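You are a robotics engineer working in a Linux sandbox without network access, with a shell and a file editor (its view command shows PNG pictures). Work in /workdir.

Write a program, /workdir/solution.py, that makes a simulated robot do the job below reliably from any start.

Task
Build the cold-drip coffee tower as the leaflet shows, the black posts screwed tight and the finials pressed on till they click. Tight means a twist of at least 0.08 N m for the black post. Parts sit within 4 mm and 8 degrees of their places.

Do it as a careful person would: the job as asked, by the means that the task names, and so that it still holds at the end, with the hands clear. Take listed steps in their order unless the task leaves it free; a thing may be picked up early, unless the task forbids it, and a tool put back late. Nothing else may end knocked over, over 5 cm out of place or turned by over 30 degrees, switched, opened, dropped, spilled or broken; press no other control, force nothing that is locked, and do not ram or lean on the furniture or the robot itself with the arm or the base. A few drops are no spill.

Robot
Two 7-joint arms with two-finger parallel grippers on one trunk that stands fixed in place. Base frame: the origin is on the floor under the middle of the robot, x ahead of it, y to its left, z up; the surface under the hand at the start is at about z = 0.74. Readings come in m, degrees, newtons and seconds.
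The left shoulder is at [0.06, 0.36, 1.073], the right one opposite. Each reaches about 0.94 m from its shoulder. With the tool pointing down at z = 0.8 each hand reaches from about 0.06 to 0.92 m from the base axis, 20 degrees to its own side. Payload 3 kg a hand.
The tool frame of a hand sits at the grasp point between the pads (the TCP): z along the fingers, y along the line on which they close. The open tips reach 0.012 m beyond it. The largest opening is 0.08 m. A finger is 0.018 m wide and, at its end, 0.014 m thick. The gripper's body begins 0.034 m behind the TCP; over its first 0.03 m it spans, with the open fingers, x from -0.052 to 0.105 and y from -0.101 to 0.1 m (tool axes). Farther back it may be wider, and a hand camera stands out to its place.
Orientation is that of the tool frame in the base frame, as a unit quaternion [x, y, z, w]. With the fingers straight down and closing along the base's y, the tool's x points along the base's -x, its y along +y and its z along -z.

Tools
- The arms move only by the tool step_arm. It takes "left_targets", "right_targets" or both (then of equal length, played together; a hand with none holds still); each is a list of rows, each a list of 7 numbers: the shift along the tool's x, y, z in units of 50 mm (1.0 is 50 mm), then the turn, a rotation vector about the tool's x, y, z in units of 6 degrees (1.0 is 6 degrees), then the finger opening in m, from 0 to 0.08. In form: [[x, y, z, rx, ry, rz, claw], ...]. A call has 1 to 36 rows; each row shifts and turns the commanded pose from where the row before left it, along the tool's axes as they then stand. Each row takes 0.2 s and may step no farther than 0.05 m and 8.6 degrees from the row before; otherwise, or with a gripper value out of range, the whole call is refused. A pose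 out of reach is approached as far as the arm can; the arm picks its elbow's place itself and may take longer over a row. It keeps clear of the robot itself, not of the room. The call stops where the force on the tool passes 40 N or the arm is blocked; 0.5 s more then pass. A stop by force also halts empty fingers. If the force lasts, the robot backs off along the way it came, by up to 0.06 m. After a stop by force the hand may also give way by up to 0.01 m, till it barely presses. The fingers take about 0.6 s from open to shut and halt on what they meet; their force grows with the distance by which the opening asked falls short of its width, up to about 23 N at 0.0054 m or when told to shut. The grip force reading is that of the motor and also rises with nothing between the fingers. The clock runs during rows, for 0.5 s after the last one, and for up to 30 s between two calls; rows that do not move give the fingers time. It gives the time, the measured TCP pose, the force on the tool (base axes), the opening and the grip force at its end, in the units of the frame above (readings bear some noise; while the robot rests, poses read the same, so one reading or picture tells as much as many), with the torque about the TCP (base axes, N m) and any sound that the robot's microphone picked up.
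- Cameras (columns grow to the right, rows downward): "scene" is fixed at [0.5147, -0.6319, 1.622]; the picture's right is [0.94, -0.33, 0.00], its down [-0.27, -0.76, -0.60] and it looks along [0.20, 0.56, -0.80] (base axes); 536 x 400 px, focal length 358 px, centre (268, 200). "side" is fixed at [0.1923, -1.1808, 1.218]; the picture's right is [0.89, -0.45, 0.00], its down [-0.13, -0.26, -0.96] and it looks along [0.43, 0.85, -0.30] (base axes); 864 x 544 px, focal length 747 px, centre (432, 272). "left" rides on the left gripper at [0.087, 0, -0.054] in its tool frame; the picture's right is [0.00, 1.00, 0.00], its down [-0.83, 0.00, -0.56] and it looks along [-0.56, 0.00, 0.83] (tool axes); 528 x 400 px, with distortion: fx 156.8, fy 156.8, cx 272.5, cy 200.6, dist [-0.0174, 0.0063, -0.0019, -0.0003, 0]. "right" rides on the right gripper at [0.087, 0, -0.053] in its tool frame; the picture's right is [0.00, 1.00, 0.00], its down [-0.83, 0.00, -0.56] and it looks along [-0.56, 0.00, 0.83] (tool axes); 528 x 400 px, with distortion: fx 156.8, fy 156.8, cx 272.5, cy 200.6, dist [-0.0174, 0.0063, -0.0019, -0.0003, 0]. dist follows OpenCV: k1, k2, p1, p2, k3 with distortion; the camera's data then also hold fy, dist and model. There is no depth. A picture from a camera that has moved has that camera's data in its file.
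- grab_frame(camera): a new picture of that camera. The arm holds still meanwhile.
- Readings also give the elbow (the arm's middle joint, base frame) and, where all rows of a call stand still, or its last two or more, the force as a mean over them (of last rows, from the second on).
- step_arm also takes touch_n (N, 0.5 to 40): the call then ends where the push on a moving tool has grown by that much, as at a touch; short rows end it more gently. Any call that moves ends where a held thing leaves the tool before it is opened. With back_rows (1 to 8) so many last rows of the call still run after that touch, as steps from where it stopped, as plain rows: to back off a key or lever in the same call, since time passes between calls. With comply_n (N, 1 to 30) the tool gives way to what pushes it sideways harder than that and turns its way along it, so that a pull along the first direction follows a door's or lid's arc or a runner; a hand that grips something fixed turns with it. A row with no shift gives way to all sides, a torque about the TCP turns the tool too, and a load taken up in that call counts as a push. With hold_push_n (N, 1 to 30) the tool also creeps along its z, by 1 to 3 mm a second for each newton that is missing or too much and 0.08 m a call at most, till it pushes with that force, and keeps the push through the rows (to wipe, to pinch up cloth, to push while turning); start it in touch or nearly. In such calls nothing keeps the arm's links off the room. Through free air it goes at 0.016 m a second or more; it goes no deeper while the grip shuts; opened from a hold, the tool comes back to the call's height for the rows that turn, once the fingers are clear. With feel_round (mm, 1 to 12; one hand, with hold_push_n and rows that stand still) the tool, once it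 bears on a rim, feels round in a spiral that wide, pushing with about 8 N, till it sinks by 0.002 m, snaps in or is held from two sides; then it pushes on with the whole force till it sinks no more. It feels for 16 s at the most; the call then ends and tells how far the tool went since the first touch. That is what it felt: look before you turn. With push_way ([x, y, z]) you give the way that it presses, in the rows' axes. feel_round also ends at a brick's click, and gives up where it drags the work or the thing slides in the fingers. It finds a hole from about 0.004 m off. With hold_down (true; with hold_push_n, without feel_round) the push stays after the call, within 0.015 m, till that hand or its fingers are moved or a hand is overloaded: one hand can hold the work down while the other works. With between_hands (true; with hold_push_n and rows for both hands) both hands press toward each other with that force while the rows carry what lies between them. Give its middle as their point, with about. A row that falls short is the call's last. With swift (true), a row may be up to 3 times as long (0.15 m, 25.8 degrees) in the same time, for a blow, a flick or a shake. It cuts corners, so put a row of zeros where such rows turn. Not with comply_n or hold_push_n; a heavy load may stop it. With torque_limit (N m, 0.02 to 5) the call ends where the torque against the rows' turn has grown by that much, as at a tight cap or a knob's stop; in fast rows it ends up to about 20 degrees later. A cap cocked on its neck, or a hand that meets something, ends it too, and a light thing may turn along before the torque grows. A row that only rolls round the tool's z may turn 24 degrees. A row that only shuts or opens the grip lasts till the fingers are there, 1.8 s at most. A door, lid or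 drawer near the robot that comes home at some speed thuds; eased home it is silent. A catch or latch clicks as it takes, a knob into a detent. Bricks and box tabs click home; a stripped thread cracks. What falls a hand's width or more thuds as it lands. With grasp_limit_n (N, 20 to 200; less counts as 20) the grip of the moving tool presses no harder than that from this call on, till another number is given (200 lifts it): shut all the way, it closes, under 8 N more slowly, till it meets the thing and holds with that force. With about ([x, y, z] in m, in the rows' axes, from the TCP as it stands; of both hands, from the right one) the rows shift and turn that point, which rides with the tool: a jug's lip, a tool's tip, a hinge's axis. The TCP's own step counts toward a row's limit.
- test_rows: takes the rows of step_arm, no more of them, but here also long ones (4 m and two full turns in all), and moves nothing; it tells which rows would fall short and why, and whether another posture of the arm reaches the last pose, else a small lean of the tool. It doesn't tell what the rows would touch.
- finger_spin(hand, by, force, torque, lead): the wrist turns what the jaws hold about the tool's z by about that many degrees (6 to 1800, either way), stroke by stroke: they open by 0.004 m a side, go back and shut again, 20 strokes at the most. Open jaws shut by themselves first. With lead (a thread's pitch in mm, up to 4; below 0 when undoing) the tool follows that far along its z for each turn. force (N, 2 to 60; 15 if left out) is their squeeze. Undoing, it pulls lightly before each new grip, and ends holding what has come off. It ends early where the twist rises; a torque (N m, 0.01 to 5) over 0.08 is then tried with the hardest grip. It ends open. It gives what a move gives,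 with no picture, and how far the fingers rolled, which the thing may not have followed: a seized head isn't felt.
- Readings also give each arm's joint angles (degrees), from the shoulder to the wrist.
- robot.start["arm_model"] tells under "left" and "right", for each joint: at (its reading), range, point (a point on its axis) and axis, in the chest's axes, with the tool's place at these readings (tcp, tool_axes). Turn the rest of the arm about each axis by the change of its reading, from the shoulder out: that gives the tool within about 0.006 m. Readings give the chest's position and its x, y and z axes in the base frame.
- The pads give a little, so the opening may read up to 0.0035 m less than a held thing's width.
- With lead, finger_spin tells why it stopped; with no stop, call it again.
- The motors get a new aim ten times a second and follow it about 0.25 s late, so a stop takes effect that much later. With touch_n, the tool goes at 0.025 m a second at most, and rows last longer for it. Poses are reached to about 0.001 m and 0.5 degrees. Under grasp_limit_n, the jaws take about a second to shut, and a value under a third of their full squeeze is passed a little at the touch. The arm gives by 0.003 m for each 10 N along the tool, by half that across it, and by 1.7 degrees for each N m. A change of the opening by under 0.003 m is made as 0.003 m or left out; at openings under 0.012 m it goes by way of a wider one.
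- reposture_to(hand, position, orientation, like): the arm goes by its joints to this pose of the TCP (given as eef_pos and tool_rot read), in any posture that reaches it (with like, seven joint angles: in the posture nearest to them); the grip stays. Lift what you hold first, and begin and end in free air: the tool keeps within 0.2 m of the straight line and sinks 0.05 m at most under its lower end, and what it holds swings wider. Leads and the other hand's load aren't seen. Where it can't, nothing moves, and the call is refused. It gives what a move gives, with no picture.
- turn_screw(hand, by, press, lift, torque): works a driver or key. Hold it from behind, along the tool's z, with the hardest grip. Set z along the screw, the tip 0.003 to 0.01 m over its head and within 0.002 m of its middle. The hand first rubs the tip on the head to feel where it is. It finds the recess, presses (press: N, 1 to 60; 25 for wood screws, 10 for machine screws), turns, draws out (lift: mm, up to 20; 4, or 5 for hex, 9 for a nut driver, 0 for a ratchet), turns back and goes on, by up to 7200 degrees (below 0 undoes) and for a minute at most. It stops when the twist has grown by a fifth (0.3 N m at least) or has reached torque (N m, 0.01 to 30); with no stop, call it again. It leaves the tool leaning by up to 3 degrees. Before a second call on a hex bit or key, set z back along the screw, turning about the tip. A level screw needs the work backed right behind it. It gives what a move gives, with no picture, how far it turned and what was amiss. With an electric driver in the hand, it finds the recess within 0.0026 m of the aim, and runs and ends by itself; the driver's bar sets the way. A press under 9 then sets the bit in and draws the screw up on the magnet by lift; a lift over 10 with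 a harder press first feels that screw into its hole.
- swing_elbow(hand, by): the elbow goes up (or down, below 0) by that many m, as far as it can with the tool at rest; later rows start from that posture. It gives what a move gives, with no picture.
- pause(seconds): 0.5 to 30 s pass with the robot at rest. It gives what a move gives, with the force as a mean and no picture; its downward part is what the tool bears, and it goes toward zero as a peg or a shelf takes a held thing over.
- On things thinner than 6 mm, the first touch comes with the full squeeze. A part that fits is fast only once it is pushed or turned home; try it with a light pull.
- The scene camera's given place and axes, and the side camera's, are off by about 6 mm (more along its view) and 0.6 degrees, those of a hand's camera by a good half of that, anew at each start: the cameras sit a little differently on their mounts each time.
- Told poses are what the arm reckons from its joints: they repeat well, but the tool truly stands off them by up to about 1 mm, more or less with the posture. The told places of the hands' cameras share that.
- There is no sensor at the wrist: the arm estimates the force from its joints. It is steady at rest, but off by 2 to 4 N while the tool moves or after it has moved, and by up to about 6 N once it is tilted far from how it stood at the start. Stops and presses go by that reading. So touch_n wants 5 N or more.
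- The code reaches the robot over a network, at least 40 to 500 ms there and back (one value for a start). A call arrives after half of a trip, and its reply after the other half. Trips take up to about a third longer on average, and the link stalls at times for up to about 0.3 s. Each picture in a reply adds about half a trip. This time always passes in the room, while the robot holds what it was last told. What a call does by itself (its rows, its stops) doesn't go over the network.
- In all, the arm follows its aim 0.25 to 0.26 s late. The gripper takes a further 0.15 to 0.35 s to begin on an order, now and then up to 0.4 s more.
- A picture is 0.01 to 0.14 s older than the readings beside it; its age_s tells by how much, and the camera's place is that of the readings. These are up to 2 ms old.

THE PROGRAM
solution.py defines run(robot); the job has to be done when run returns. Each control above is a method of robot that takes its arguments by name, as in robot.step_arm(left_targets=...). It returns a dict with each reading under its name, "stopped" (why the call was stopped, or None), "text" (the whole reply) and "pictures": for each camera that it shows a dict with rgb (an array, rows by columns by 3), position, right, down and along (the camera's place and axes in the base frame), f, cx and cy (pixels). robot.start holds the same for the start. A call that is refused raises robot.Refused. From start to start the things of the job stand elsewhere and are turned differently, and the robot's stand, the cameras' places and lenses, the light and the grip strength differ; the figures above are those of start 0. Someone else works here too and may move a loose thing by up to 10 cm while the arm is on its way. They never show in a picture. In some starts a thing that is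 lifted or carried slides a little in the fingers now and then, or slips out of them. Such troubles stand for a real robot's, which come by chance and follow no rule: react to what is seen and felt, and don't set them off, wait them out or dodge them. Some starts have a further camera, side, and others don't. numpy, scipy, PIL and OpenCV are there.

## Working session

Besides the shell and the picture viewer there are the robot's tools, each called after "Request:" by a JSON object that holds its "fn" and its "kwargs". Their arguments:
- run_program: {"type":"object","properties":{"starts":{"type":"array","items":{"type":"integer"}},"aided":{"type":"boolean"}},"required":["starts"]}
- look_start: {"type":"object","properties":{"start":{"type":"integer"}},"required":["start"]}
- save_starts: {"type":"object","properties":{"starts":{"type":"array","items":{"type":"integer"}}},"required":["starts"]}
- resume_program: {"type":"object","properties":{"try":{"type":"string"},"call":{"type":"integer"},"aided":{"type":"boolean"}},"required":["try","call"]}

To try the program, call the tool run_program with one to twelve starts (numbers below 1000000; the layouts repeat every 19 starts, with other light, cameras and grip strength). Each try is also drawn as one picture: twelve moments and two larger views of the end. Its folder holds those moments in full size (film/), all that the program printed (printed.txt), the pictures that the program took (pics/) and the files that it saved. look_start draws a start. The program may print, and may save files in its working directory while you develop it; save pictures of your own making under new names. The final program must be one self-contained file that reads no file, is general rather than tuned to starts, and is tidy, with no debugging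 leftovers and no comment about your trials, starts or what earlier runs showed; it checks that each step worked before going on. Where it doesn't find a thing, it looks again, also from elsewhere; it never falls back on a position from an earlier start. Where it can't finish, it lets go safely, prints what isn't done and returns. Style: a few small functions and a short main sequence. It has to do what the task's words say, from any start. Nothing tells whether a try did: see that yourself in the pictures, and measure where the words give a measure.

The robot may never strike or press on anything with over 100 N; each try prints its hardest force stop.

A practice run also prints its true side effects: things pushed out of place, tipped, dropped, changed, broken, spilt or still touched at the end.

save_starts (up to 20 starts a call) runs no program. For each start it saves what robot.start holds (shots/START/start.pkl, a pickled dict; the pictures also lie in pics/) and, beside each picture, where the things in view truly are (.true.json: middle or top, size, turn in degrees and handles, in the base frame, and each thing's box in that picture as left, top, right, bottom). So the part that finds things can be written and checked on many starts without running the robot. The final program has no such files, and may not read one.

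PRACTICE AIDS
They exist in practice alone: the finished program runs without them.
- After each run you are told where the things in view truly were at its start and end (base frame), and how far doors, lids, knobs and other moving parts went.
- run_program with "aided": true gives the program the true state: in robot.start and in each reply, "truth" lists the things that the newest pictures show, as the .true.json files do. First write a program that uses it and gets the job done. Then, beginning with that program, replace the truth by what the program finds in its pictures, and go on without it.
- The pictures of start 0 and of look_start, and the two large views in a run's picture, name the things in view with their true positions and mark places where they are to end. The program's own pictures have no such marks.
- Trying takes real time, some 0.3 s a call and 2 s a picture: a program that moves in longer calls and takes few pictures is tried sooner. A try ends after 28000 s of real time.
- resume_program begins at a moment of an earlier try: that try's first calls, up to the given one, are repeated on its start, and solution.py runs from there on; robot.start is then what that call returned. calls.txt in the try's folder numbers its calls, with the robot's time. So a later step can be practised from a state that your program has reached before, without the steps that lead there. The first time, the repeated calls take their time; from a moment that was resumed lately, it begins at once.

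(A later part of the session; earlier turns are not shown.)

```bash
cd /workdir && awk 'length > 120 {print FILENAME": "FNR": "$0}' src/[a-g]_*.py; cat build.sh; cat final.py; wc -l src/*.py
```

```text
src/d_search.py: 176:     results = [best([upright(place, yaw) for yaw in (range(0, 120, 6) if kind == 'shelf' else [0])], raised, (sway, sway))]
src/g_job.py: 131:     result = best_fit(fit(SHAPES[kind], start, views, [0.005, 0.005, 0.0003, 0, 0, 3], (14, 14, 11, 8, 6, 4, 3, 2, 2, 2),
src/g_job.py: 162:     views += sweep(bench, bench.left, 'shelf', ((0.53, 0.36, 0), (0.76, 0.38, -90), (0.76, 0.14, -120), (0.53, 0.12, 0)))
src/g_job.py: 203:     result = locate(tower_of(bench.built), poses, grid(0.12 * bool(bench.built), 0.003), views, [0.003, 0.003, 0, 0, 0, 3])
src/g_job.py: 306:     poses = [pivot @ leaning([0, 0, 0], 0, swing) @ pivot.inverse() @ hand.pose @ load.gripped @ upright([0, 0, 0], spin)
src/g_job.py: 663:         if not standing(part.pose) or not part.moved and kind not in RACKED and taking_cost(bench, part) < plan.cost - 2:
cd /workdir; cat src/[a-z]_*.py > sol.py; cat sol.py src/zdev.py > solution.py; python -m pyflakes sol.py 2>/dev/null | grep -v "'note'"; python -c "import solution"
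# writes solution.py = sol.py without the logging hooks
import re,ast
lines=[l for l in open('sol.py').read().split('\n') if not re.match(r'\s*note\(.*\)\s*$',l)]
s='\n'.join(lines); assert 'note(' not in s; ast.parse(s); open('solution.py','w').write(s)
print(len(lines),'lines, longest',max(map(len,lines)))
t=ast.parse(s)
names=[n.id for n in ast.walk(t) if isinstance(n,ast.Name) and isinstance(n.ctx,ast.Load)]+[n.attr for n in ast.walk(t) if isinstance(n,ast.Attribute) and isinstance(n.ctx,ast.Load)]
for n in ast.walk(t):
    if isinstance(n,(ast.FunctionDef,ast.ClassDef)) and n.name not in names and not n.name.startswith('__'): print('unused',n.name)
    if isinstance(n,(ast.Import,ast.ImportFrom)):
        for a in n.names:
            if (a.asname or a.name) not in names: print('unused import',a.name)
    if isinstance(n,ast.Attribute) and isinstance(n.ctx,ast.Store) and n.attr not in names: print('unused attr',n.attr)
    if isinstance(n,ast.FunctionDef):
        ld={m.id for m in ast.walk(n) if isinstance(m,ast.Name) and isinstance(m.ctx,ast.Load)}
        for m in ast.walk(n):
            v=m.id if isinstance(m,ast.Name) and isinstance(m.ctx,ast.Store) else m.arg if isinstance(m,ast.arg) else None
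            if v and v not in ld and v not in('_','self'): print('unused local',n.name,v)
for n in t.body:
    if isinstance(n,ast.Assign):
        for m in ast.walk(n.targets[0]):
            if isinstance(m,ast.Name) and m.id not in names: print('unused global',m.id)
print(sorted([(n.end_lineno-n.lineno+1,n.name) for n in ast.walk(t) if isinstance(n,ast.FunctionDef)])[-10:])
   106 src/a_head.py
   232 src/b_shapes.py
   198 src/c_vision.py
   240 src/d_search.py
   177 src/e_hand.py
   227 src/f_plan.py
   820 src/g_job.py
    37 src/xexp1.py
    45 src/xexp2.py
    18 src/xexp3.py
    28 src/xexp4.py
    32 src/xexp5.py
    17 src/xexp6.py
    70 src/zdev.py
  2247 total
```

```bash
cd /workdir && cat src/a_head.py src/b_shapes.py
```

```text
"""Builds the cold-drip coffee tower with two arms and their hand cameras.

Parts are found by their outlines and colours, and measured by fitting their known shapes to the
edges in close pictures. Each part is looked at before it is gripped, in the hand, and in its place.
Lengths are in metres and angles in degrees, except for the shapes, which are drawn in millimetres.
"""
import contextlib
import copy
import itertools
import math
from collections import namedtuple
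from dataclasses import dataclass
from functools import cached_property, reduce

import cv2
import numpy as np
from scipy import ndimage, signal
from scipy.spatial.transform import Rotation

MM = 0.001
UP = np.array([0.0, 0.0, 1.0])
TABLE = 0.74


# ---------------------------------------------------------------- geometry

def turn(vector):
    """The rotation matrix of a rotation vector given in degrees."""
    return Rotation.from_rotvec(np.radians(vector)).as_matrix()


def turn_of(matrix):
    return np.degrees(Rotation.from_matrix(matrix).as_rotvec())


def unit(vector):
    return vector / np.linalg.norm(vector)


def heading(angle):
    return np.array([math.cos(math.radians(angle)), math.sin(math.radians(angle)), 0.0])


def bearing(vector):
    return math.degrees(math.atan2(vector[1], vector[0]))


def wrap(angle, period=360.0):
    return (angle + period / 2) % period - period / 2


def gap(a, b):
    """The horizontal distance of two points."""
    return math.hypot(a[0] - b[0], a[1] - b[1])


def at_height(point, z):
    return np.array([point[0], point[1], z])


class Pose:
    """A place p and a rotation R; a @ b is b, given in a's axes, as seen from outside."""

    def __init__(self, p, R=None):
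        self.p = np.array(p, float)
        self.R = np.eye(3) if R is None else np.array(R, float)

    def __matmul__(self, other):
        return Pose(self.p + self.R @ other.p, self.R @ other.R)

    def inverse(self):
        return Pose(-self.R.T @ self.p, self.R.T)

    def apply(self, points):
        return np.asarray(points) @ self.R.T + self.p

    def shifted(self, by):
        return Pose(self.p + by, self.R)

    def nudged(self, change):
        """Shifted by change[:3] and turned by change[3:], both in its own axes."""
        return self @ Pose(change[:3], turn(change[3:]))

    @property
    def yaw(self):
        return wrap(bearing(self.R[:, 1]) - 90)

    @property
    def lean(self):
        return math.degrees(math.acos(np.clip(self.R[2, 2], -1, 1)))


def upright(p, yaw=0.0):
    return Pose(p, turn(UP * yaw))


def leaning(p, yaw, lean):
    """A pose whose z axis leans along yaw."""
    return Pose(p, turn(UP * yaw) @ turn([0, lean, 0]))


def grid(reach, step):
    """Level shifts within a square, the shortest first."""
    span = np.arange(-round(reach / step), round(reach / step) + 1) * step
    shifts = np.array([(x, y, 0.0) for x in span for y in span])
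    return shifts[np.argsort(np.linalg.norm(shifts, axis=1), kind='stable')]


# ---------------------------------------------------------------- shapes
# A shape yields the points of its outline and their tangents as seen from an eye, in its own axes:
# the origin is in the middle of its underside, and z points up.

POST_CIRCLE = 0.064
CORNERS = (0, 120, 240)
Outline = namedtuple('Outline', 'points tangents dark_line')


def joined(outlines):
    return Outline(*(np.concatenate(column) for column in zip(*outlines)))


def circle(radius, z, dark_line=False):
    angle = np.linspace(0, 2 * np.pi, int(np.clip(radius * 2600, 20, 120)), endpoint=False)
    c, s = np.cos(angle), np.sin(angle)
    return Outline(np.c_[radius * c, radius * s, 0 * c + z], np.c_[-s, c, 0 * c],
                   np.full(len(c), dark_line))


def line(start, end, dark_line):
    points = np.linspace(start, end, round(math.dist(start, end) / 12)) * MM
    return Outline(points, np.gradient(points, axis=0) / (12 * MM), np.full(len(points), dark_line))


def chosen(outline, keep):
    return Outline(*(column[keep] for column in outline))


class Turned:
    """A solid of revolution: its profile (radius, height) from the bottom up, and its visible rings."""

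    def __init__(self, profile, rings=(), glass=False):
        self.profile = np.array(profile, float) * MM
        self.rings = np.array(rings, float).reshape(-1, 2) * MM
        self.glass = glass
        self.radius, self.height = self.profile.max(0)

    def outline(self, eye):
        rings = [circle(r, z, self.glass) for r, z in self.rings]
        if self.glass:
            return joined(rings)
        whole = joined(rings + self.silhouette(eye))
        return chosen(whole, ~self.hides(whole.points, eye))

    def silhouette(self, eye):
        corners = np.vstack([[0, self.profile[0, 1]], self.profile, [0, self.height]])
        sides = np.diff(corners, axis=0)
        normals = sides[:, ::-1] * [1, -1] / np.linalg.norm(sides, axis=1, keepdims=True)
        pieces = []
        for (r, z), below, above in zip(self.profile, normals, normals[1:]):
            if below[0] * above[1] > below[1] * above[0]:
                rim = circle(r, z)
                sight = np.c_[rim.points[:, :2] @ eye[:2] / r - r, eye[2] - rim.points[:, 2]]
                pieces.append(chosen(rim, (sight @ below) * (sight @ above) < 0))
        for start, side, (out, up) in zip(corners, sides, normals):
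            count = int(np.linalg.norm(side) / 0.002)
            cosine = (start[0] - up * (eye[2] - start[1]) / out) / math.hypot(*eye[:2]) if out > 0.1 else 9
            if count and abs(cosine) < 1:
                run = start + np.outer((np.arange(count) + 0.5) / count, side)
                for sign in (-1, 1):
                    way = heading(bearing(eye) + sign * math.degrees(math.acos(cosine)))
                    pieces.append(Outline(np.outer(run[:, 0], way) + np.outer(run[:, 1], UP),
                                          np.tile(side[0] * way + side[1] * UP, (count, 1)),
                                          np.zeros(count, bool)))
        return pieces

    def hides(self, points, eye):
        """Which of the points the solid covers."""
        hidden = np.zeros(len(points), bool)
        ray = eye - points
        nearest = -np.sum(points[:, :2] * ray[:, :2], 1) / (np.sum(ray[:, :2] ** 2, 1) + 1e-12)
        rise = np.where(np.abs(ray[:, 2]) < 1e-9, 1e-9, ray[:, 2])
        for (r0, z0), (r1, z1) in zip(self.profile, self.profile[1:]):
            if z1 - z0 > MM:
                ends = (np.array([[z0 + 0.0003], [z1 - 0.0003]]) - points[:, 2]) / rise
                first, last = np.maximum(ends.min(0), 0), np.minimum(ends.max(0), 1)
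                spot = points + np.clip(nearest, first, last)[:, None] * ray
                hidden |= (first < last) & (np.hypot(spot[:, 0], spot[:, 1]) < min(r0, r1) - 0.0003)
        return hidden

    def hulls(self):
        """Point sets whose convex hulls cover the solid."""
        rims = [circle(r, z).points for r, z in self.profile]
        return [np.vstack(pair) for pair in zip(rims, rims[1:])]


class Shelf:
    """A ring with three arms, each with a hole at its end."""
    glass = False
    radius, height, hub, bore, arm, eyelet = 0.0768, 0.010, 0.040, 0.0248, 0.0126, 0.005

    def __init__(self):
        ring = circle(self.hub, 0)
        angles = np.degrees(np.arctan2(ring.points[:, 1], ring.points[:, 0]))
        edges = [chosen(ring, np.abs(wrap(angles, 120)) > 33)]
        end = circle(self.arm, 0)
        arm = [chosen(end, end.points[:, 0] > 0)]
        for sign in (-1, 1):
            run = np.arange(-0.016, 0, 0.002)
            arm.append(Outline(np.c_[run, 0 * run + sign * self.arm, 0 * run],
                               np.tile([-sign, 0.0, 0.0], (len(run), 1)), np.zeros(len(run), bool)))
        holes = [circle(self.bore, self.height)]
        for corner in CORNERS:
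            place = upright(POST_CIRCLE * heading(corner), corner)
            edges.append(moved(joined(arm), place))
            holes.append(moved(circle(self.eyelet, self.height), place))
        self.edge, self.holes = joined(edges), joined(holes)

    def outline(self, eye):
        outward = np.cross(self.edge.tangents, UP)
        far = np.sum(outward * (eye - self.edge.points), 1) < 0
        points = self.edge.points + np.outer(far, UP) * self.height
        return joined([self.edge._replace(points=points), self.holes])

    def hides(self, points, eye):
        share = (self.height / 2 - points[:, 2]) / (eye[2] - points[:, 2])
        spot = points + share[:, None] * (eye - points)
        radius = np.hypot(spot[:, 0], spot[:, 1])
        aside = radius * np.abs(np.sin(np.radians(wrap(np.degrees(np.arctan2(spot[:, 1], spot[:, 0])), 120))))
        solid = (radius < self.hub + 0.004) | (aside < self.arm + 0.003) & (radius < self.radius + 0.003)
        return (share > 0) & solid

    def hulls(self):
        feet = [circle(self.hub, 0).points]
        for corner in CORNERS:
            end = circle(self.arm, 0).points
            feet.append(np.vstack([end, end + POST_CIRCLE * heading(corner)]))
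        return [np.vstack([foot, foot + UP * self.height]) for foot in feet]


class Leaflet:
    """The edges, ruled lines and round picture of the sheet that leans back behind the parts."""
    height, depth, width = 0.257, 0.148, 0.42

    def outline(self, _):
        rules = [line((5, y, 0), (187, y, 0), False) for y in (-210, 210)]
        rules += [line((x, y, 0), (187, y, 0), True) for x, y in ((100, -120), (12, -39), (100, 41), (12, 121))]
        rules += [line((x, -200, 0), (x, 200, 0), x > 5) for x in (5, 100, 187)]
        return moved(joined(rules + [moved(circle(0.034, 0), Pose([0.05, -0.119, 0]))]), leaning([0, 0, 0], 0, -60))


class Group:
    """Shapes at fixed poses to each other, and others that only cover them."""
    glass = False

    def __init__(self, members, covers=()):
        self.members, self.covers = members, list(covers)
        self.height = max(pose.p[2] + shape.height for shape, pose in members)

    def outline(self, eye):
        outlines = [moved(shape.outline(pose.inverse().apply(eye)), pose) for shape, pose in self.members]
        whole = joined(outlines)
        owner = np.repeat(np.arange(len(outlines)), [len(outline.points) for outline in outlines])
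        seen = np.ones(len(owner), bool)
        for number, (shape, pose) in enumerate(self.members + self.covers):
            if not shape.glass:
                back = pose.inverse()
                seen &= (owner == number) | ~shape.hides(back.apply(whole.points), back.apply(eye))
        return chosen(whole, seen)


def moved(outline, pose):
    return Outline(pose.apply(outline.points), outline.tangents @ pose.R.T, outline.dark_line)


def on_corners(shape, z):
    return [(shape, Pose(POST_CIRCLE * heading(corner) + UP * z)) for corner in CORNERS]


DISC = Turned([(83.7, 0), (83.7, 17), (80.7, 20)])
STUD = Turned([(2.7, 0), (2.7, 11), (1.8, 12)])
STUDS = Group(on_corners(STUD, DISC.height))
SHAPES = {
    'base': Group([(DISC, Pose([0, 0, 0]))] + STUDS.members),
    'shelf': Shelf(),
    'black post': Turned([(7.9, 0), (7.9, 104), (4.1, 104), (4.1, 126.7), (2.8, 128)]),
    'brass post': Turned([(7.9, 0), (7.9, 86), (4, 86), (4, 104.8), (2.8, 106)]),
    'finial': Turned([(9.7, 0), (9.7, 15.3), (4.6, 20.5)], rings=[(4.9, 0)]),
    'filter': Turned([(20, 0), (20, 6), (2.4, 6), (2.4, 37.5), (6, 37.5), (6, 47.5), (4.5, 49)]),
    'sprinkler': Turned([(24, 0), (24, 5), (28.6, 5), (28.6, 15)], rings=[(23.8, 15)]),
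    'lid': Turned([(21, 0), (21, 5), (28, 5), (28, 15), (27, 16)], rings=[(4.5, 15)]),
    'needle': Turned([(1, 0), (3.8, 12), (3.8, 107), (9, 107), (9, 121), (7, 123)]),
    'carafe': Turned([(38, 0), (38, 54), (24, 70), (24, 88)], rings=[(22.8, 88.7), (37.2, 53.7)], glass=True),
    'cup': Turned([(24.2, 0), (24.2, 14), (29, 14), (29, 60)], rings=[(27.8, 60.6)], glass=True),
    'flask': Turned([(24.2, 0), (24.2, 14), (36, 14), (36, 71), (26, 80), (26, 96)],
                    rings=[(24.8, 96.7), (35, 71.2)], glass=True),
}
FALLEN = dict(SHAPES, **{kind: Turned(shape.profile / MM, shape.profile[[0, -1]] / MM)
                         for kind, shape in SHAPES.items() if shape.glass})
LYING = {'black post': 90, 'brass post': 90, 'finial': 90, 'carafe': 90, 'cup': 90, 'flask': 90,
         'sprinkler': 90, 'lid': 90, 'filter': 108, 'needle': 86}
# What can stand upside down, and from what lean it goes on onto its side or its foot.
UPENDED = {'cup': 115, 'finial': 110, 'sprinkler': 97, 'lid': 97}
THREEFOLD = ('base', 'shelf')


def standing(pose):
    return pose.lean < 35


def upended(pose):
    return pose.lean > 150


def shape_of(kind, pose):
    """Standing glass shows by its rims, and fallen glass by its walls."""
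    return (SHAPES if standing(pose) else FALLEN)[kind]


def middle(kind, pose):
    return pose.apply(UP * SHAPES[kind].height / 2)


def top_end(kind, pose):
    return pose.apply(UP * SHAPES[kind].height)


def hulls_of(kind, pose):
    return [pose.apply(hull) for hull in (DISC if kind == 'base' else SHAPES[kind]).hulls()]


def underside(kind, pose):
    return np.vstack(hulls_of(kind, pose))[:, 2].min()


def resting(kind, place, yaw, lean):
    """The pose in which a part touches the level of this place, with its middle over it."""
    pose = leaning([0, 0, 0], yaw, lean)
    return pose.shifted(place - at_height(middle(kind, pose), underside(kind, pose)))
```

```bash
cd /workdir && cat src/c_vision.py src/d_search.py
```

```text
# ---------------------------------------------------------------- pictures and fitting

Fit = namedtuple('Fit', 'pose support camera')
FAINTLY, CLEARLY, SURELY = 0.35, 0.42, 0.49


def sample(image, uv):
    flat = uv.reshape(-1, uv.shape[-2], 2).astype(np.float32)
    values = cv2.remap(image, flat, None, cv2.INTER_LINEAR, borderMode=cv2.BORDER_REPLICATE)
    return values.reshape(uv.shape[:-1] + image.shape[2:])


def fill(mask, uv, value):
    """Paints the convex hull of these pixels, and gives its corners."""
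    corners = cv2.convexHull(np.round(uv.clip(-5000, 5000)).astype(np.int32))
    cv2.fillConvexPoly(mask, corners, value)
    return corners


def told_camera(picture):
    return Pose(picture['position'], np.array([picture['right'], picture['down'], picture['along']]).T)


def finger_hulls(opening):
    """Point sets, in the tool's axes, that enclose the fingers."""
    hulls = []
    for side in (-1, 1):
        for levels in (((0.0125, 0.0095, 0, 0.014), (-0.010, 0.0100, 0, 0.016)),
                       ((-0.010, 0.0100, 0, 0.016), (-0.045, 0.0125, 0, 0.028))):
            hulls.append(np.array([(x, side * (opening / 2 + y), z) for z, half, *span in levels
                                   for x in (-half, half) for y in span]))
    return hulls


class View:
    """A hand camera's picture, balanced so that the table is grey, with the gripper masked out."""

    def __init__(self, picture, camera, tool, opening):
        self.picture, self.camera, self.tool = picture, camera, tool
        rgb = picture['rgb'].astype(np.float32)
        self.free = np.zeros(rgb.shape[:2], np.uint8)
        self.free[2:int(0.8 * len(rgb)), 2:-2] = 1
        self.cover([tool.apply(hull) for hull in finger_hulls(opening)])
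        pixels = rgb[::3, ::3][self.free[::3, ::3] > 0]
        light = pixels.mean(1)
        plain = pixels[(light > np.percentile(light, 50)) & (np.ptp(pixels, axis=1) < 0.25 * light)]
        self.white = np.median(plain if len(plain) > 200 else pixels, 0).clip(20)

    @property
    def rgb(self):
        return self.picture['rgb'].astype(np.float32) / self.white

    @cached_property
    def tones(self):
        """Brightness and two colour differences, in proportion to the light."""
        red, green, blue = cv2.split(self.rgb ** 2)
        return cv2.merge([(red + green + blue) / 3, 1.3 * (red - blue), 1.3 * (green - blue)])

    @cached_property
    def grain(self):
        """The direction of the edges at each pixel, as a vector at twice the angle."""
        smooth = cv2.GaussianBlur(self.tones, (0, 0), 0.7)
        slope = cv2.Sobel(smooth, -1, 1, 0, scale=1 / 8) + 1j * cv2.Sobel(smooth, -1, 0, 1, scale=1 / 8)
        level = np.sqrt(cv2.GaussianBlur(self.tones[..., 0], (0, 0), 2.5) + 0.003)
        doubled = np.sum(slope ** 2, 2) / (np.sum(np.abs(slope) ** 2, 2) + (0.05 * level * (level + 0.12)) ** 2)
        return cv2.GaussianBlur(cv2.merge([doubled.real, doubled.imag]), (0, 0), 0.6) * self.free[..., None]

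    def cover(self, hulls):
        """Masks what lies behind the convex hulls of these point sets."""
        for hull in hulls:
            cv2.polylines(self.free, [fill(self.free, self.project(hull), 0)], True, 0, 3)

    def project(self, points, camera=None):
        camera, lens = camera or self.camera, self.picture
        local = (points - camera.p) @ camera.R
        depth = np.maximum(local[..., 2], 1e-3)
        x, y = (local[..., 0] / depth).clip(-4, 4), (local[..., 1] / depth).clip(-4, 4)
        k1, k2, p1, p2, k3 = lens.get('dist', np.zeros(5))
        r = np.minimum(x * x + y * y, 5)
        gain = 1 + r * (k1 + r * (k2 + r * k3))
        u = x * gain + 2 * p1 * x * y + p2 * (r + 2 * x * x)
        v = y * gain + 2 * p2 * x * y + p1 * (r + 2 * y * y)
        return np.stack([u * lens['f'] + lens['cx'], v * lens.get('fy', lens['f']) + lens['cy']], -1)

    def sees(self, uv):
        u = np.clip(uv[..., 0] + 0.5, 0, self.free.shape[1] - 1).astype(int)
        v = np.clip(uv[..., 1] + 0.5, 0, self.free.shape[0] - 1).astype(int)
        return self.free[v, u] > 0

    def edges(self, uv, normals, dark_line, reach):
        """For each point, the offset along its normal of the best edge within reach, and its strength."""
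        steps = np.arange(-reach - 2.5, reach + 2.6, 0.5)
        across = uv[:, None] + steps[:, None] * normals[:, None]
        along = (normals[:, ::-1] * [1, -1])[:, None]
        tones = sum(sample(self.tones, across + shift * along) for shift in (-1, 0, 1)) / 3
        slope = np.linalg.norm(ndimage.gaussian_filter1d(tones, 1.4, axis=1, order=1), axis=2) * 2
        trough = ndimage.gaussian_filter1d(tones[..., 0], 2.2, axis=1, order=2) * 8
        level = np.sqrt(ndimage.gaussian_filter1d(tones[..., 0], 5, axis=1) + 0.003)
        level *= 2 * (level + 0.12)
        strength = np.where(dark_line[:, None], trough, slope)
        left, middle, right = strength[:, :-2], strength[:, 1:-1], strength[:, 2:]
        peaks = (middle >= left) & (middle > right) & (np.abs(steps[1:-1]) <= reach)
        contrast = np.where(peaks & self.sees(across[:, 1:-1]), middle / level[:, 1:-1], 0).clip(0)
        best = np.argmax(np.sqrt(contrast) * np.exp(-0.7 * (steps[1:-1] / reach) ** 2), 1)
        pick = np.arange(len(uv)), best
        bend = np.minimum(left[pick] - 2 * middle[pick] + right[pick], -1e-9)
        return steps[1:-1][best] + np.clip(0.25 * (left[pick] - right[pick]) / bend, -0.5, 0.5), contrast[pick]


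Trace = namedtuple('Trace', 'points uv normals dark_line say')


def trace(shape, pose, view, camera):
    """The outline's points that the camera sees. say weighs them so that all directions count alike."""
    outline = shape.outline(pose.inverse().apply(camera.p))
    uv = view.project(pose.apply(outline.points), camera)
    seen = view.sees(uv)
    outline, uv = chosen(outline, seen), uv[seen]
    normals = (view.project(pose.apply(outline.points + 1e-4 * outline.tangents), camera) - uv)[:, ::-1] * [1, -1]
    normals /= np.linalg.norm(normals, axis=1, keepdims=True) + 1e-12
    say = np.sum(normals @ np.linalg.inv(normals.T @ normals + np.eye(2)) * normals, 1)
    return Trace(outline.points, uv, normals, outline.dark_line, say * len(uv) / (say.sum() + 1e-9))


def fit(shape, pose, views, play, reaches=(3, 2, 2), pivot=None, camera_play=np.zeros(6)):
    """Moves a shape onto its edges in the views.

    play tells how far the pose may be off, along and about the level axes of a pivot (0 locks an axis),
    and camera_play the same for the camera's mount. support is the share of the outline that was found.
    """
    pivot = pivot or upright(pose.apply(UP * shape.height / 2), pose.yaw)
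    on_pivot, scale = pivot.inverse() @ pose, np.r_[play, camera_play]
    loose = np.flatnonzero(scale)
    state, support = np.zeros(len(loose)), 0.0

    def placed(values):
        change = np.zeros(12)
        change[loose] = values * scale[loose]
        return pivot.nudged(change[:6]) @ on_pivot, Pose([0, 0, 0]).nudged(change[6:])

    def misses(values, traces):
        now, mount = placed(values)
        return np.concatenate([np.sum((view.project(now.apply(t.points), view.camera @ mount) - t.uv) * t.normals, 1)
                               for view, t in traces])

    for reach in reaches:
        now, mount = placed(state)
        traces = [(view, t) for view in views if len((t := trace(shape, now, view, view.camera @ mount)).uv) > 9]
        if not traces:
            return Fit(now, 0.0, mount)
        offset, contrast = np.hstack([view.edges(t.uv, t.normals, t.dark_line, reach) for view, t in traces])
        weight = np.clip((contrast - 0.02) / 0.06, 0, 1)
        slope = np.array([misses(state + 1e-3 * axis, traces) / 1e-3 for axis in np.eye(len(loose))])
        slope, step = slope.reshape(len(loose), len(offset)).T, np.zeros(len(loose))
        for tolerance in np.geomspace(reach, 0.2 * reach, 6):
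            trust = weight / (1 + ((slope @ step - offset) / tolerance) ** 2) ** 2
            step = np.linalg.solve(slope.T * trust @ slope + np.eye(len(loose)), slope.T * trust @ offset - state)
        state = state + step
        support = np.average(weight * np.exp(-0.5 * ((slope @ step - offset) / 0.7) ** 2),
                             weights=np.concatenate([t.say for _, t in traces]))
    now, mount = placed(state)
    return Fit(now, float(support), mount)


def scan(shape, pose, views, shifts):
    """For each shift of the pose, how well the outline runs along edges in the views."""
    total, count = np.zeros(len(shifts)), 1
    for view in views:
        whole = trace(shape, pose, view, view.camera)
        points, _, normals, _, say = (column[::1 + len(column) // 120] for column in whole)
        if len(points):
            grain = sample(view.grain, view.project(pose.apply(points) + shifts[:, None]))
            doubled = say * (normals @ [1, 1j]) ** 2
            total += grain[..., 0] @ doubled.real + grain[..., 1] @ doubled.imag
            count += say.sum()
    return total / count


def best_fit(results):
    return max(results, key=lambda result: result.support)


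def likelier(expected, other):
    """The fit at the expected place, unless the other one is clearly better."""
    return other if other.support > max(CLEARLY, expected.support + 0.15) else expected


def locate(shape, poses, shifts, views, play, pivot=None):
    """The best of a few fits that begin at the likeliest of these poses and shifts."""
    scores = np.array([scan(shape, pose, views, shifts) for pose in poses])
    results = []
    for _ in range(3):
        which, where = np.unravel_index(np.argmax(scores), scores.shape)
        results.append(fit(shape, poses[which].shifted(shifts[where]), views, play, pivot=pivot))
        scores[which, np.linalg.norm(shifts - shifts[where], axis=1) < 0.003] = -1
    return best_fit(results)


# ---------------------------------------------------------------- searching

CELL = 0.002
RACK = 0.012
LEVELS = TABLE + np.array([0, RACK, DISC.height])
COUNTS = {'base': 1, 'shelf': 2, 'brass post': 3, 'black post': 3, 'needle': 1, 'lid': 1, 'finial': 3,
          'flask': 1, 'carafe': 1, 'cup': 1, 'sprinkler': 1, 'filter': 1}
CORES = {'base': 0.084, 'shelf': 0.04, 'black post': 0.012, 'brass post': 0.012, 'needle': 0.02, 'lid': 0.028,
         'finial': 0.01, 'flask': 0.034, 'carafe': 0.036, 'cup': 0.027, 'sprinkler': 0.027, 'filter': 0.019}
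RACKED = ('black post', 'brass post', 'needle')

# What gives a part away: (feature, height over the table, inner radius, outer radius, weight).
SIGNS = {
    'base': [('wood', 16, 0, 78, 0.8), ('rim', 16, 81, 86, 0.4)],
    'shelf': [('wood', 10, 28, 37, 0.9), ('wood', 10, 0, 14, -0.8), ('rim', 10, 23, 27, 0.3)],
    'black post': [('black', z, 0, 4, 0.35) for z in (50, 88, 115)] + [('black', 88, 20, 24, -0.6)],
    'brass post': [('brass', z, 0, 4, 0.35) for z in (30, 60, 88)],
    'needle': [('brass', 127, 0, 6, 0.9), ('brass', 88, 0, 6, -0.3), ('wood', 10, 10, 16, 0.4)],
    'lid': [('wood', 16, 8, 24, 0.8), ('wood', 16, 38, 42, -1.0), ('rim', 16, 26, 30, 0.4)],
    'finial': [('brass', 10, 0, 6, 1.1), ('brass', 10, 20, 26, -1.0), ('wood', 10, 18, 26, -0.6)],
    'flask': [('rim', 97, 23, 27, 0.8), ('rim', 72, 33, 37, 0.6)],
    'carafe': [('rim', 88, 21, 25, 0.8), ('rim', 54, 35, 39, 0.6)],
    'cup': [('rim', 60, 26, 30, 1.0), ('rim', 10, 20, 25, 0.4)],
    'sprinkler': [('rim', 16, 22, 30, 1.4), ('wood', 16, 0, 24, -1.0)],
    'filter': [('rim', 5, 18, 22, 0.9), ('rim', 46, 4, 8, 0.7), ('wood', 5, 0, 18, -1.0)],
}
FALLEN_SIGNS = {
    'black post': [('black', 10, 0, 5, 0.6), ('black', 10, 0, 50, 3.0)],
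    'brass post': [('brass', 10, 0, 5, 0.6), ('brass', 10, 0, 40, 3.0)],
    'needle': [('brass', 9, 0, 6, 1.0)],
    'finial': [('brass', 10, 0, 6, 1.0)],
}


def ramp(value, low, high):
    return np.clip((value - low) / (high - low), 0, 1)


def likeness(rgb, feature):
    """How much the pixels look like wood, brass, black plastic, bare table or, with its direction, a rim."""
    red, green, blue = cv2.split(rgb)
    if feature == 'rim':
        light = np.log(cv2.GaussianBlur((red + green + blue) / 3, (0, 0), 0.7) + 0.1)
        slope = cv2.Sobel(light, -1, 0, 1, scale=1 / 8) + 1j * cv2.Sobel(light, -1, 1, 0, scale=1 / 8)
        return slope ** 2 / (np.abs(slope) ** 2 + 0.02 ** 2)
    if feature == 'black':
        return ramp(red, 0.3, 0.17)
    warmth, gold = (red - green) / (red + 0.05), (green - blue) / (red + 0.05)
    if feature == 'table':
        return ramp(red, 0.5, 0.7) * ramp(np.abs(warmth), 0.12, 0.07)
    brass = ramp(gold, 0.2, 0.34) * ramp(warmth, -0.02, 0.04)
    return brass if feature == 'brass' else ramp(warmth, 0.07, 0.14) * (1 - brass)


class Map:
    """What the views show on level planes over a rectangle of the table."""

    def __init__(self, views, low, high):
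        self.views, self.layers = views, {}
        self.grid = np.stack(np.meshgrid(np.arange(low[0], high[0], CELL), np.arange(low[1], high[1], CELL),
                                         [0.0], indexing='ij'), -1)[:, :, 0].astype(np.float32)

    def layer(self, feature, height):
        """The mean of a feature over the views, of which the nearest count most."""
        if (feature, height) not in self.layers:
            points, weights, total = self.grid[::4, ::4] + UP * (TABLE + height * MM), 1e-3, 0
            for view in self.views:
                nearness = (0.3 / np.linalg.norm(points - view.camera.p, axis=2)) ** 6
                fine = cv2.resize(np.dstack([view.project(points), nearness]).astype(np.float32), None, fx=4, fy=4)
                fine = np.roll(fine, (-1, -1), (0, 1))[:self.grid.shape[0], :self.grid.shape[1]]
                weight = view.sees(fine[..., :2]) * fine[..., 2]
                weights, total = weights + weight, total + weight * likeness(sample(view.rgb, fine[..., :2]), feature)
            self.layers[feature, height] = total / weights
        return self.layers[feature, height]

    def score(self, signs):
        total = 0
        for feature, height, inner, outer, weight in signs:
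            span = np.arange(-math.ceil(outer * MM / CELL), math.ceil(outer * MM / CELL) + 1) * CELL / MM
            offsets = span[:, None] + 1j * span
            ring = (np.abs(offsets) >= inner) & (np.abs(offsets) <= outer)
            kernel = ring * (np.exp(-2j * np.angle(offsets)) if feature == 'rim' else 1) / ring.sum()
            total = total + weight * signal.fftconvolve(self.layer(feature, height), kernel, 'same').real
        return total

    def lying_score(self, kind):
        """How well each place shows a lying part, by its colour or else by its outline."""
        if kind in FALLEN_SIGNS:
            return self.score(FALLEN_SIGNS[kind])
        spots, centre = self.grid[::2, ::2], self.grid.mean((0, 1))
        scores = [scan(FALLEN[kind], resting(kind, at_height(centre, TABLE), yaw, LYING[kind]), self.views,
                       spots.reshape(-1, 3) - centre) for yaw in range(0, 360, 10)]
        return cv2.resize(np.max(scores, 0).reshape(spots.shape[:2]), self.grid.shape[1::-1])

    def peaks(self, score, allowed, count, apart=0.01):
        """The places with the best scores, and these scores."""
        score = np.where(allowed, score, 0)
        tops = np.argwhere((score == ndimage.maximum_filter(score, 2 * round(apart / CELL) + 1)) & (score > 0.15))
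        tops = sorted(map(tuple, tops), key=lambda top: -score[top])[:count]
        return [(self.grid[top].astype(float), float(score[top])) for top in tops]

    def table_edges(self):
        """The table's front edge and its right and left ends."""
        labels, _ = ndimage.label(ndimage.binary_opening(self.layer('table', 0) > 0.4, iterations=4))
        top = labels == np.argmax(np.bincount(labels[labels > 0]))
        rows, columns = np.flatnonzero(top.sum(1) * CELL > 0.3), np.flatnonzero(top.sum(0) * CELL > 0.12)
        return self.grid[rows[0], 0, 0], self.grid[0, columns[0], 1], self.grid[0, columns[-1], 1]


def nearest_views(views, point, count):
    seeing = [view for view in views if view.sees(view.project(point))]
    return sorted(seeing, key=lambda view: np.linalg.norm(view.camera.p - point))[:count]


def measure(kind, place, views, reach=0.006):
    """Fits a part that stands near this place."""
    views = nearest_views(views, place, 4)
    yaws = {'base': range(0, 120, 5), 'shelf': range(0, 120, 6)}.get(kind, [0])
    play = [0.003, 0.003, 0, 0, 0, 3 * (kind in THREEFOLD)]
    if kind == 'base':
        place, reach = locate(DISC, [Pose(place)], grid(0.012, 0.002), views, play[:5] + [0]).pose.p, 0
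        yaws = [max(yaws, key=lambda yaw: fit(STUDS, upright(place, yaw), views, np.zeros(6), [2]).support)]
    return locate(SHAPES[kind], [upright(place, yaw) for yaw in yaws], grid(reach, 0.002), views, play)


def unclaimed(chart, kind, others, edges):
    """Where on the map a part could be, given the other parts (kind, pose) and the table's edges."""
    x, y = chart.grid[..., 0], chart.grid[..., 1]
    allowed = (x > edges[0] - 0.03) & (x < edges[0] + 0.52) & (y > edges[1] + 0.01)
    for other, pose in others:
        allowed &= np.hypot(x - pose.p[0], y - pose.p[1]) > CORES[other] + CORES[kind]
    return allowed


def search(chart, kind, count, others, edges):
    """The poses of up to count standing parts of a kind, the best first."""
    candidates, found = [], []
    for place, score in chart.peaks(chart.score(SIGNS[kind]), unclaimed(chart, kind, others, edges), count + 3):
        result = measure(kind, at_height(place, TABLE + RACK * (kind in RACKED)), chart.views, 0.01)
        if result.support > FAINTLY and score > 0.45:
            candidates.append((score + 2 * result.support, result.pose))
    for _, pose in sorted(candidates, key=lambda candidate: -candidate[0]):
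        if all(gap(pose.p, other.p) > 2 * CORES[kind] for other in found):
            found.append(pose)
    return found[:count]


def search_leaflet(views, near):
    """The leaflet's pose, if it is to be seen."""
    result = locate(Leaflet(), [upright(near, yaw) for yaw in range(-18, 19, 3)], grid(0.2, 0.004),
                    nearest_views(views, near + UP * 0.05, 5), [0.003, 0.003, 0, 0, 0, 2])
    note('leaflet', '', result.support, result.pose.p * 1e3, result.pose.yaw)
    return result.pose if result.support > FAINTLY else None


def doubtful(kind, pose):
    """Whether a pose is sunk into the table or, for the two discs, which look much the same from both sides,
    fits only at a height where nothing bears them."""
    if kind in ('sprinkler', 'lid') and not 8 < pose.lean < 172:
        return np.abs(LEVELS + SHAPES[kind].height / 2 - middle(kind, pose)[2]).min() > 0.0023
    return underside(kind, pose) < TABLE - 0.004


def any_pose(kind, place, views, reach, guess=None):
    """The best fit of a part near this place: standing, lying, leaning or upside down, on the table or on
    something low. With a guess at its pose, the search is finer."""
    place, sway = at_height(place, TABLE), 0.5 if SHAPES[kind].height > 0.05 else 3
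    flat = grid(reach, max(0.0015, reach / 10))
    raised = np.vstack([flat + UP * z for z in LEVELS - TABLE])

    def best(poses, shifts, tilts):
        result = locate(shape_of(kind, poses[0]), poses, shifts, views, [0.002, 0.002, 0.002, *tilts, 3])
        return result._replace(support=result.support * 0.7) if doubtful(kind, result.pose) else result
    results = [best([upright(place, yaw) for yaw in (range(0, 120, 6) if kind == 'shelf' else [0])], raised, (sway, sway))]
    if kind in LYING:
        slants = (-12, -6, 0, 6, 12) if guess and kind in RACKED else (0,)
        results.append(best([resting(kind, place, yaw, LYING[kind] + slant) for yaw in range(0, 360, 8)
                             for slant in slants], raised, (0, 4)))
    if kind in UPENDED:
        results.append(best([resting(kind, place, 0, 180)], raised, (sway, sway)))
    leaners = [best([guess], grid(0.003, 0.0015), (2, 2))] if guess else []
    if kind not in RACKED + THREEFOLD:
        leaners.append(best([resting(kind, place, yaw, lean) for yaw in range(0, 360, 20) for lean in (10, 18, 26)],
                            flat, (3, 3)))
    return reduce(likelier, leaners, best_fit(results))


def finial_look(pose, view):
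    """How well the view shows brass where a finial would be, and darkness in its bore alone."""
    shape, (body, bore) = SHAPES['finial'], np.zeros((2, *view.free.shape), np.uint8)
    fill(body, view.project(pose.apply(np.vstack(shape.hulls()))), 1)
    if pose.inverse().apply(view.camera.p)[2] < 0:
        fill(bore, view.project(pose.apply(circle(*shape.rings[0]).points)), 1)
    inside = ndimage.binary_erosion(body & view.free, iterations=2)
    if not inside.any():
        return 0
    green = view.picture['rgb'][inside][:, 1]
    brass = likeness(view.picture['rgb'][body > 0][None] / view.white, 'brass')
    return np.mean(brass) + 1.25 * np.mean((green < 0.5 * np.percentile(green, 70)) == bore[inside])


def finial_pose(rough, views):
    """A finial's outline is much the same on its foot, side, cone and top, so all are tried and colours count too."""
    level = min(LEVELS, key=lambda level: abs(level - underside('finial', rough.pose)))
    place = at_height(middle('finial', rough.pose), level)
    results = [locate(SHAPES['finial'], [resting('finial', place, yaw, lean)], grid(0.004, MM), views,
                      [0.002, 0.002, 0.001, 1, 3, 4])
               for lean in (0, 90, 135, 180) for yaw in range(0, 360, 15 if lean % 180 else 360)]
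    return max([rough] + results,
               key=lambda result: result.support + np.mean([finial_look(result.pose, view) for view in views]))


def settled(kind, pose):
    """The pose, made to rest squarely on the table, a holder or the base where it nearly does."""
    if pose.lean < 5 and kind != 'needle':
        pose = upright(pose.p, pose.yaw)
    low = underside(kind, pose)
    level = min(LEVELS, key=lambda level: abs(level - low))
    return pose.shifted(UP * (level - low)) if abs(level - low) < 0.003 or low < TABLE else pose


def is_new(kind, pose, others):
    """Whether this is not just one of the other parts (kind, pose)."""
    return all(np.linalg.norm(middle(*other) - middle(kind, pose)) > 0.014 for other in others)


def search_fallen(chart, kind, others, edges, views):
    """Yields fits for a part that may have come to rest in any way, the best first."""
    allowed = unclaimed(chart, 'finial', [other for other in others if other[0] == kind != 'shelf'], edges)
    allowed &= np.abs(chart.grid[..., 0] - edges[0] - 0.24) < 0.23
    scores = [chart.score(SIGNS[kind])] + ([chart.lying_score(kind)] if kind in LYING else [])
    places = [place for score in scores for place, _ in chart.peaks(score, allowed, 6, 0.02)]
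    reach = 0.06 if kind == 'needle' else 0.03 if kind in RACKED else 0.015
    results = [any_pose(kind, place, nearest_views(views, place, 3), reach) for place in places]
    for result in sorted(results, key=lambda result: -result.support):
        if result.support > FAINTLY and is_new(kind, result.pose, others):
            others = others + [(kind, result.pose)]
            yield result
```

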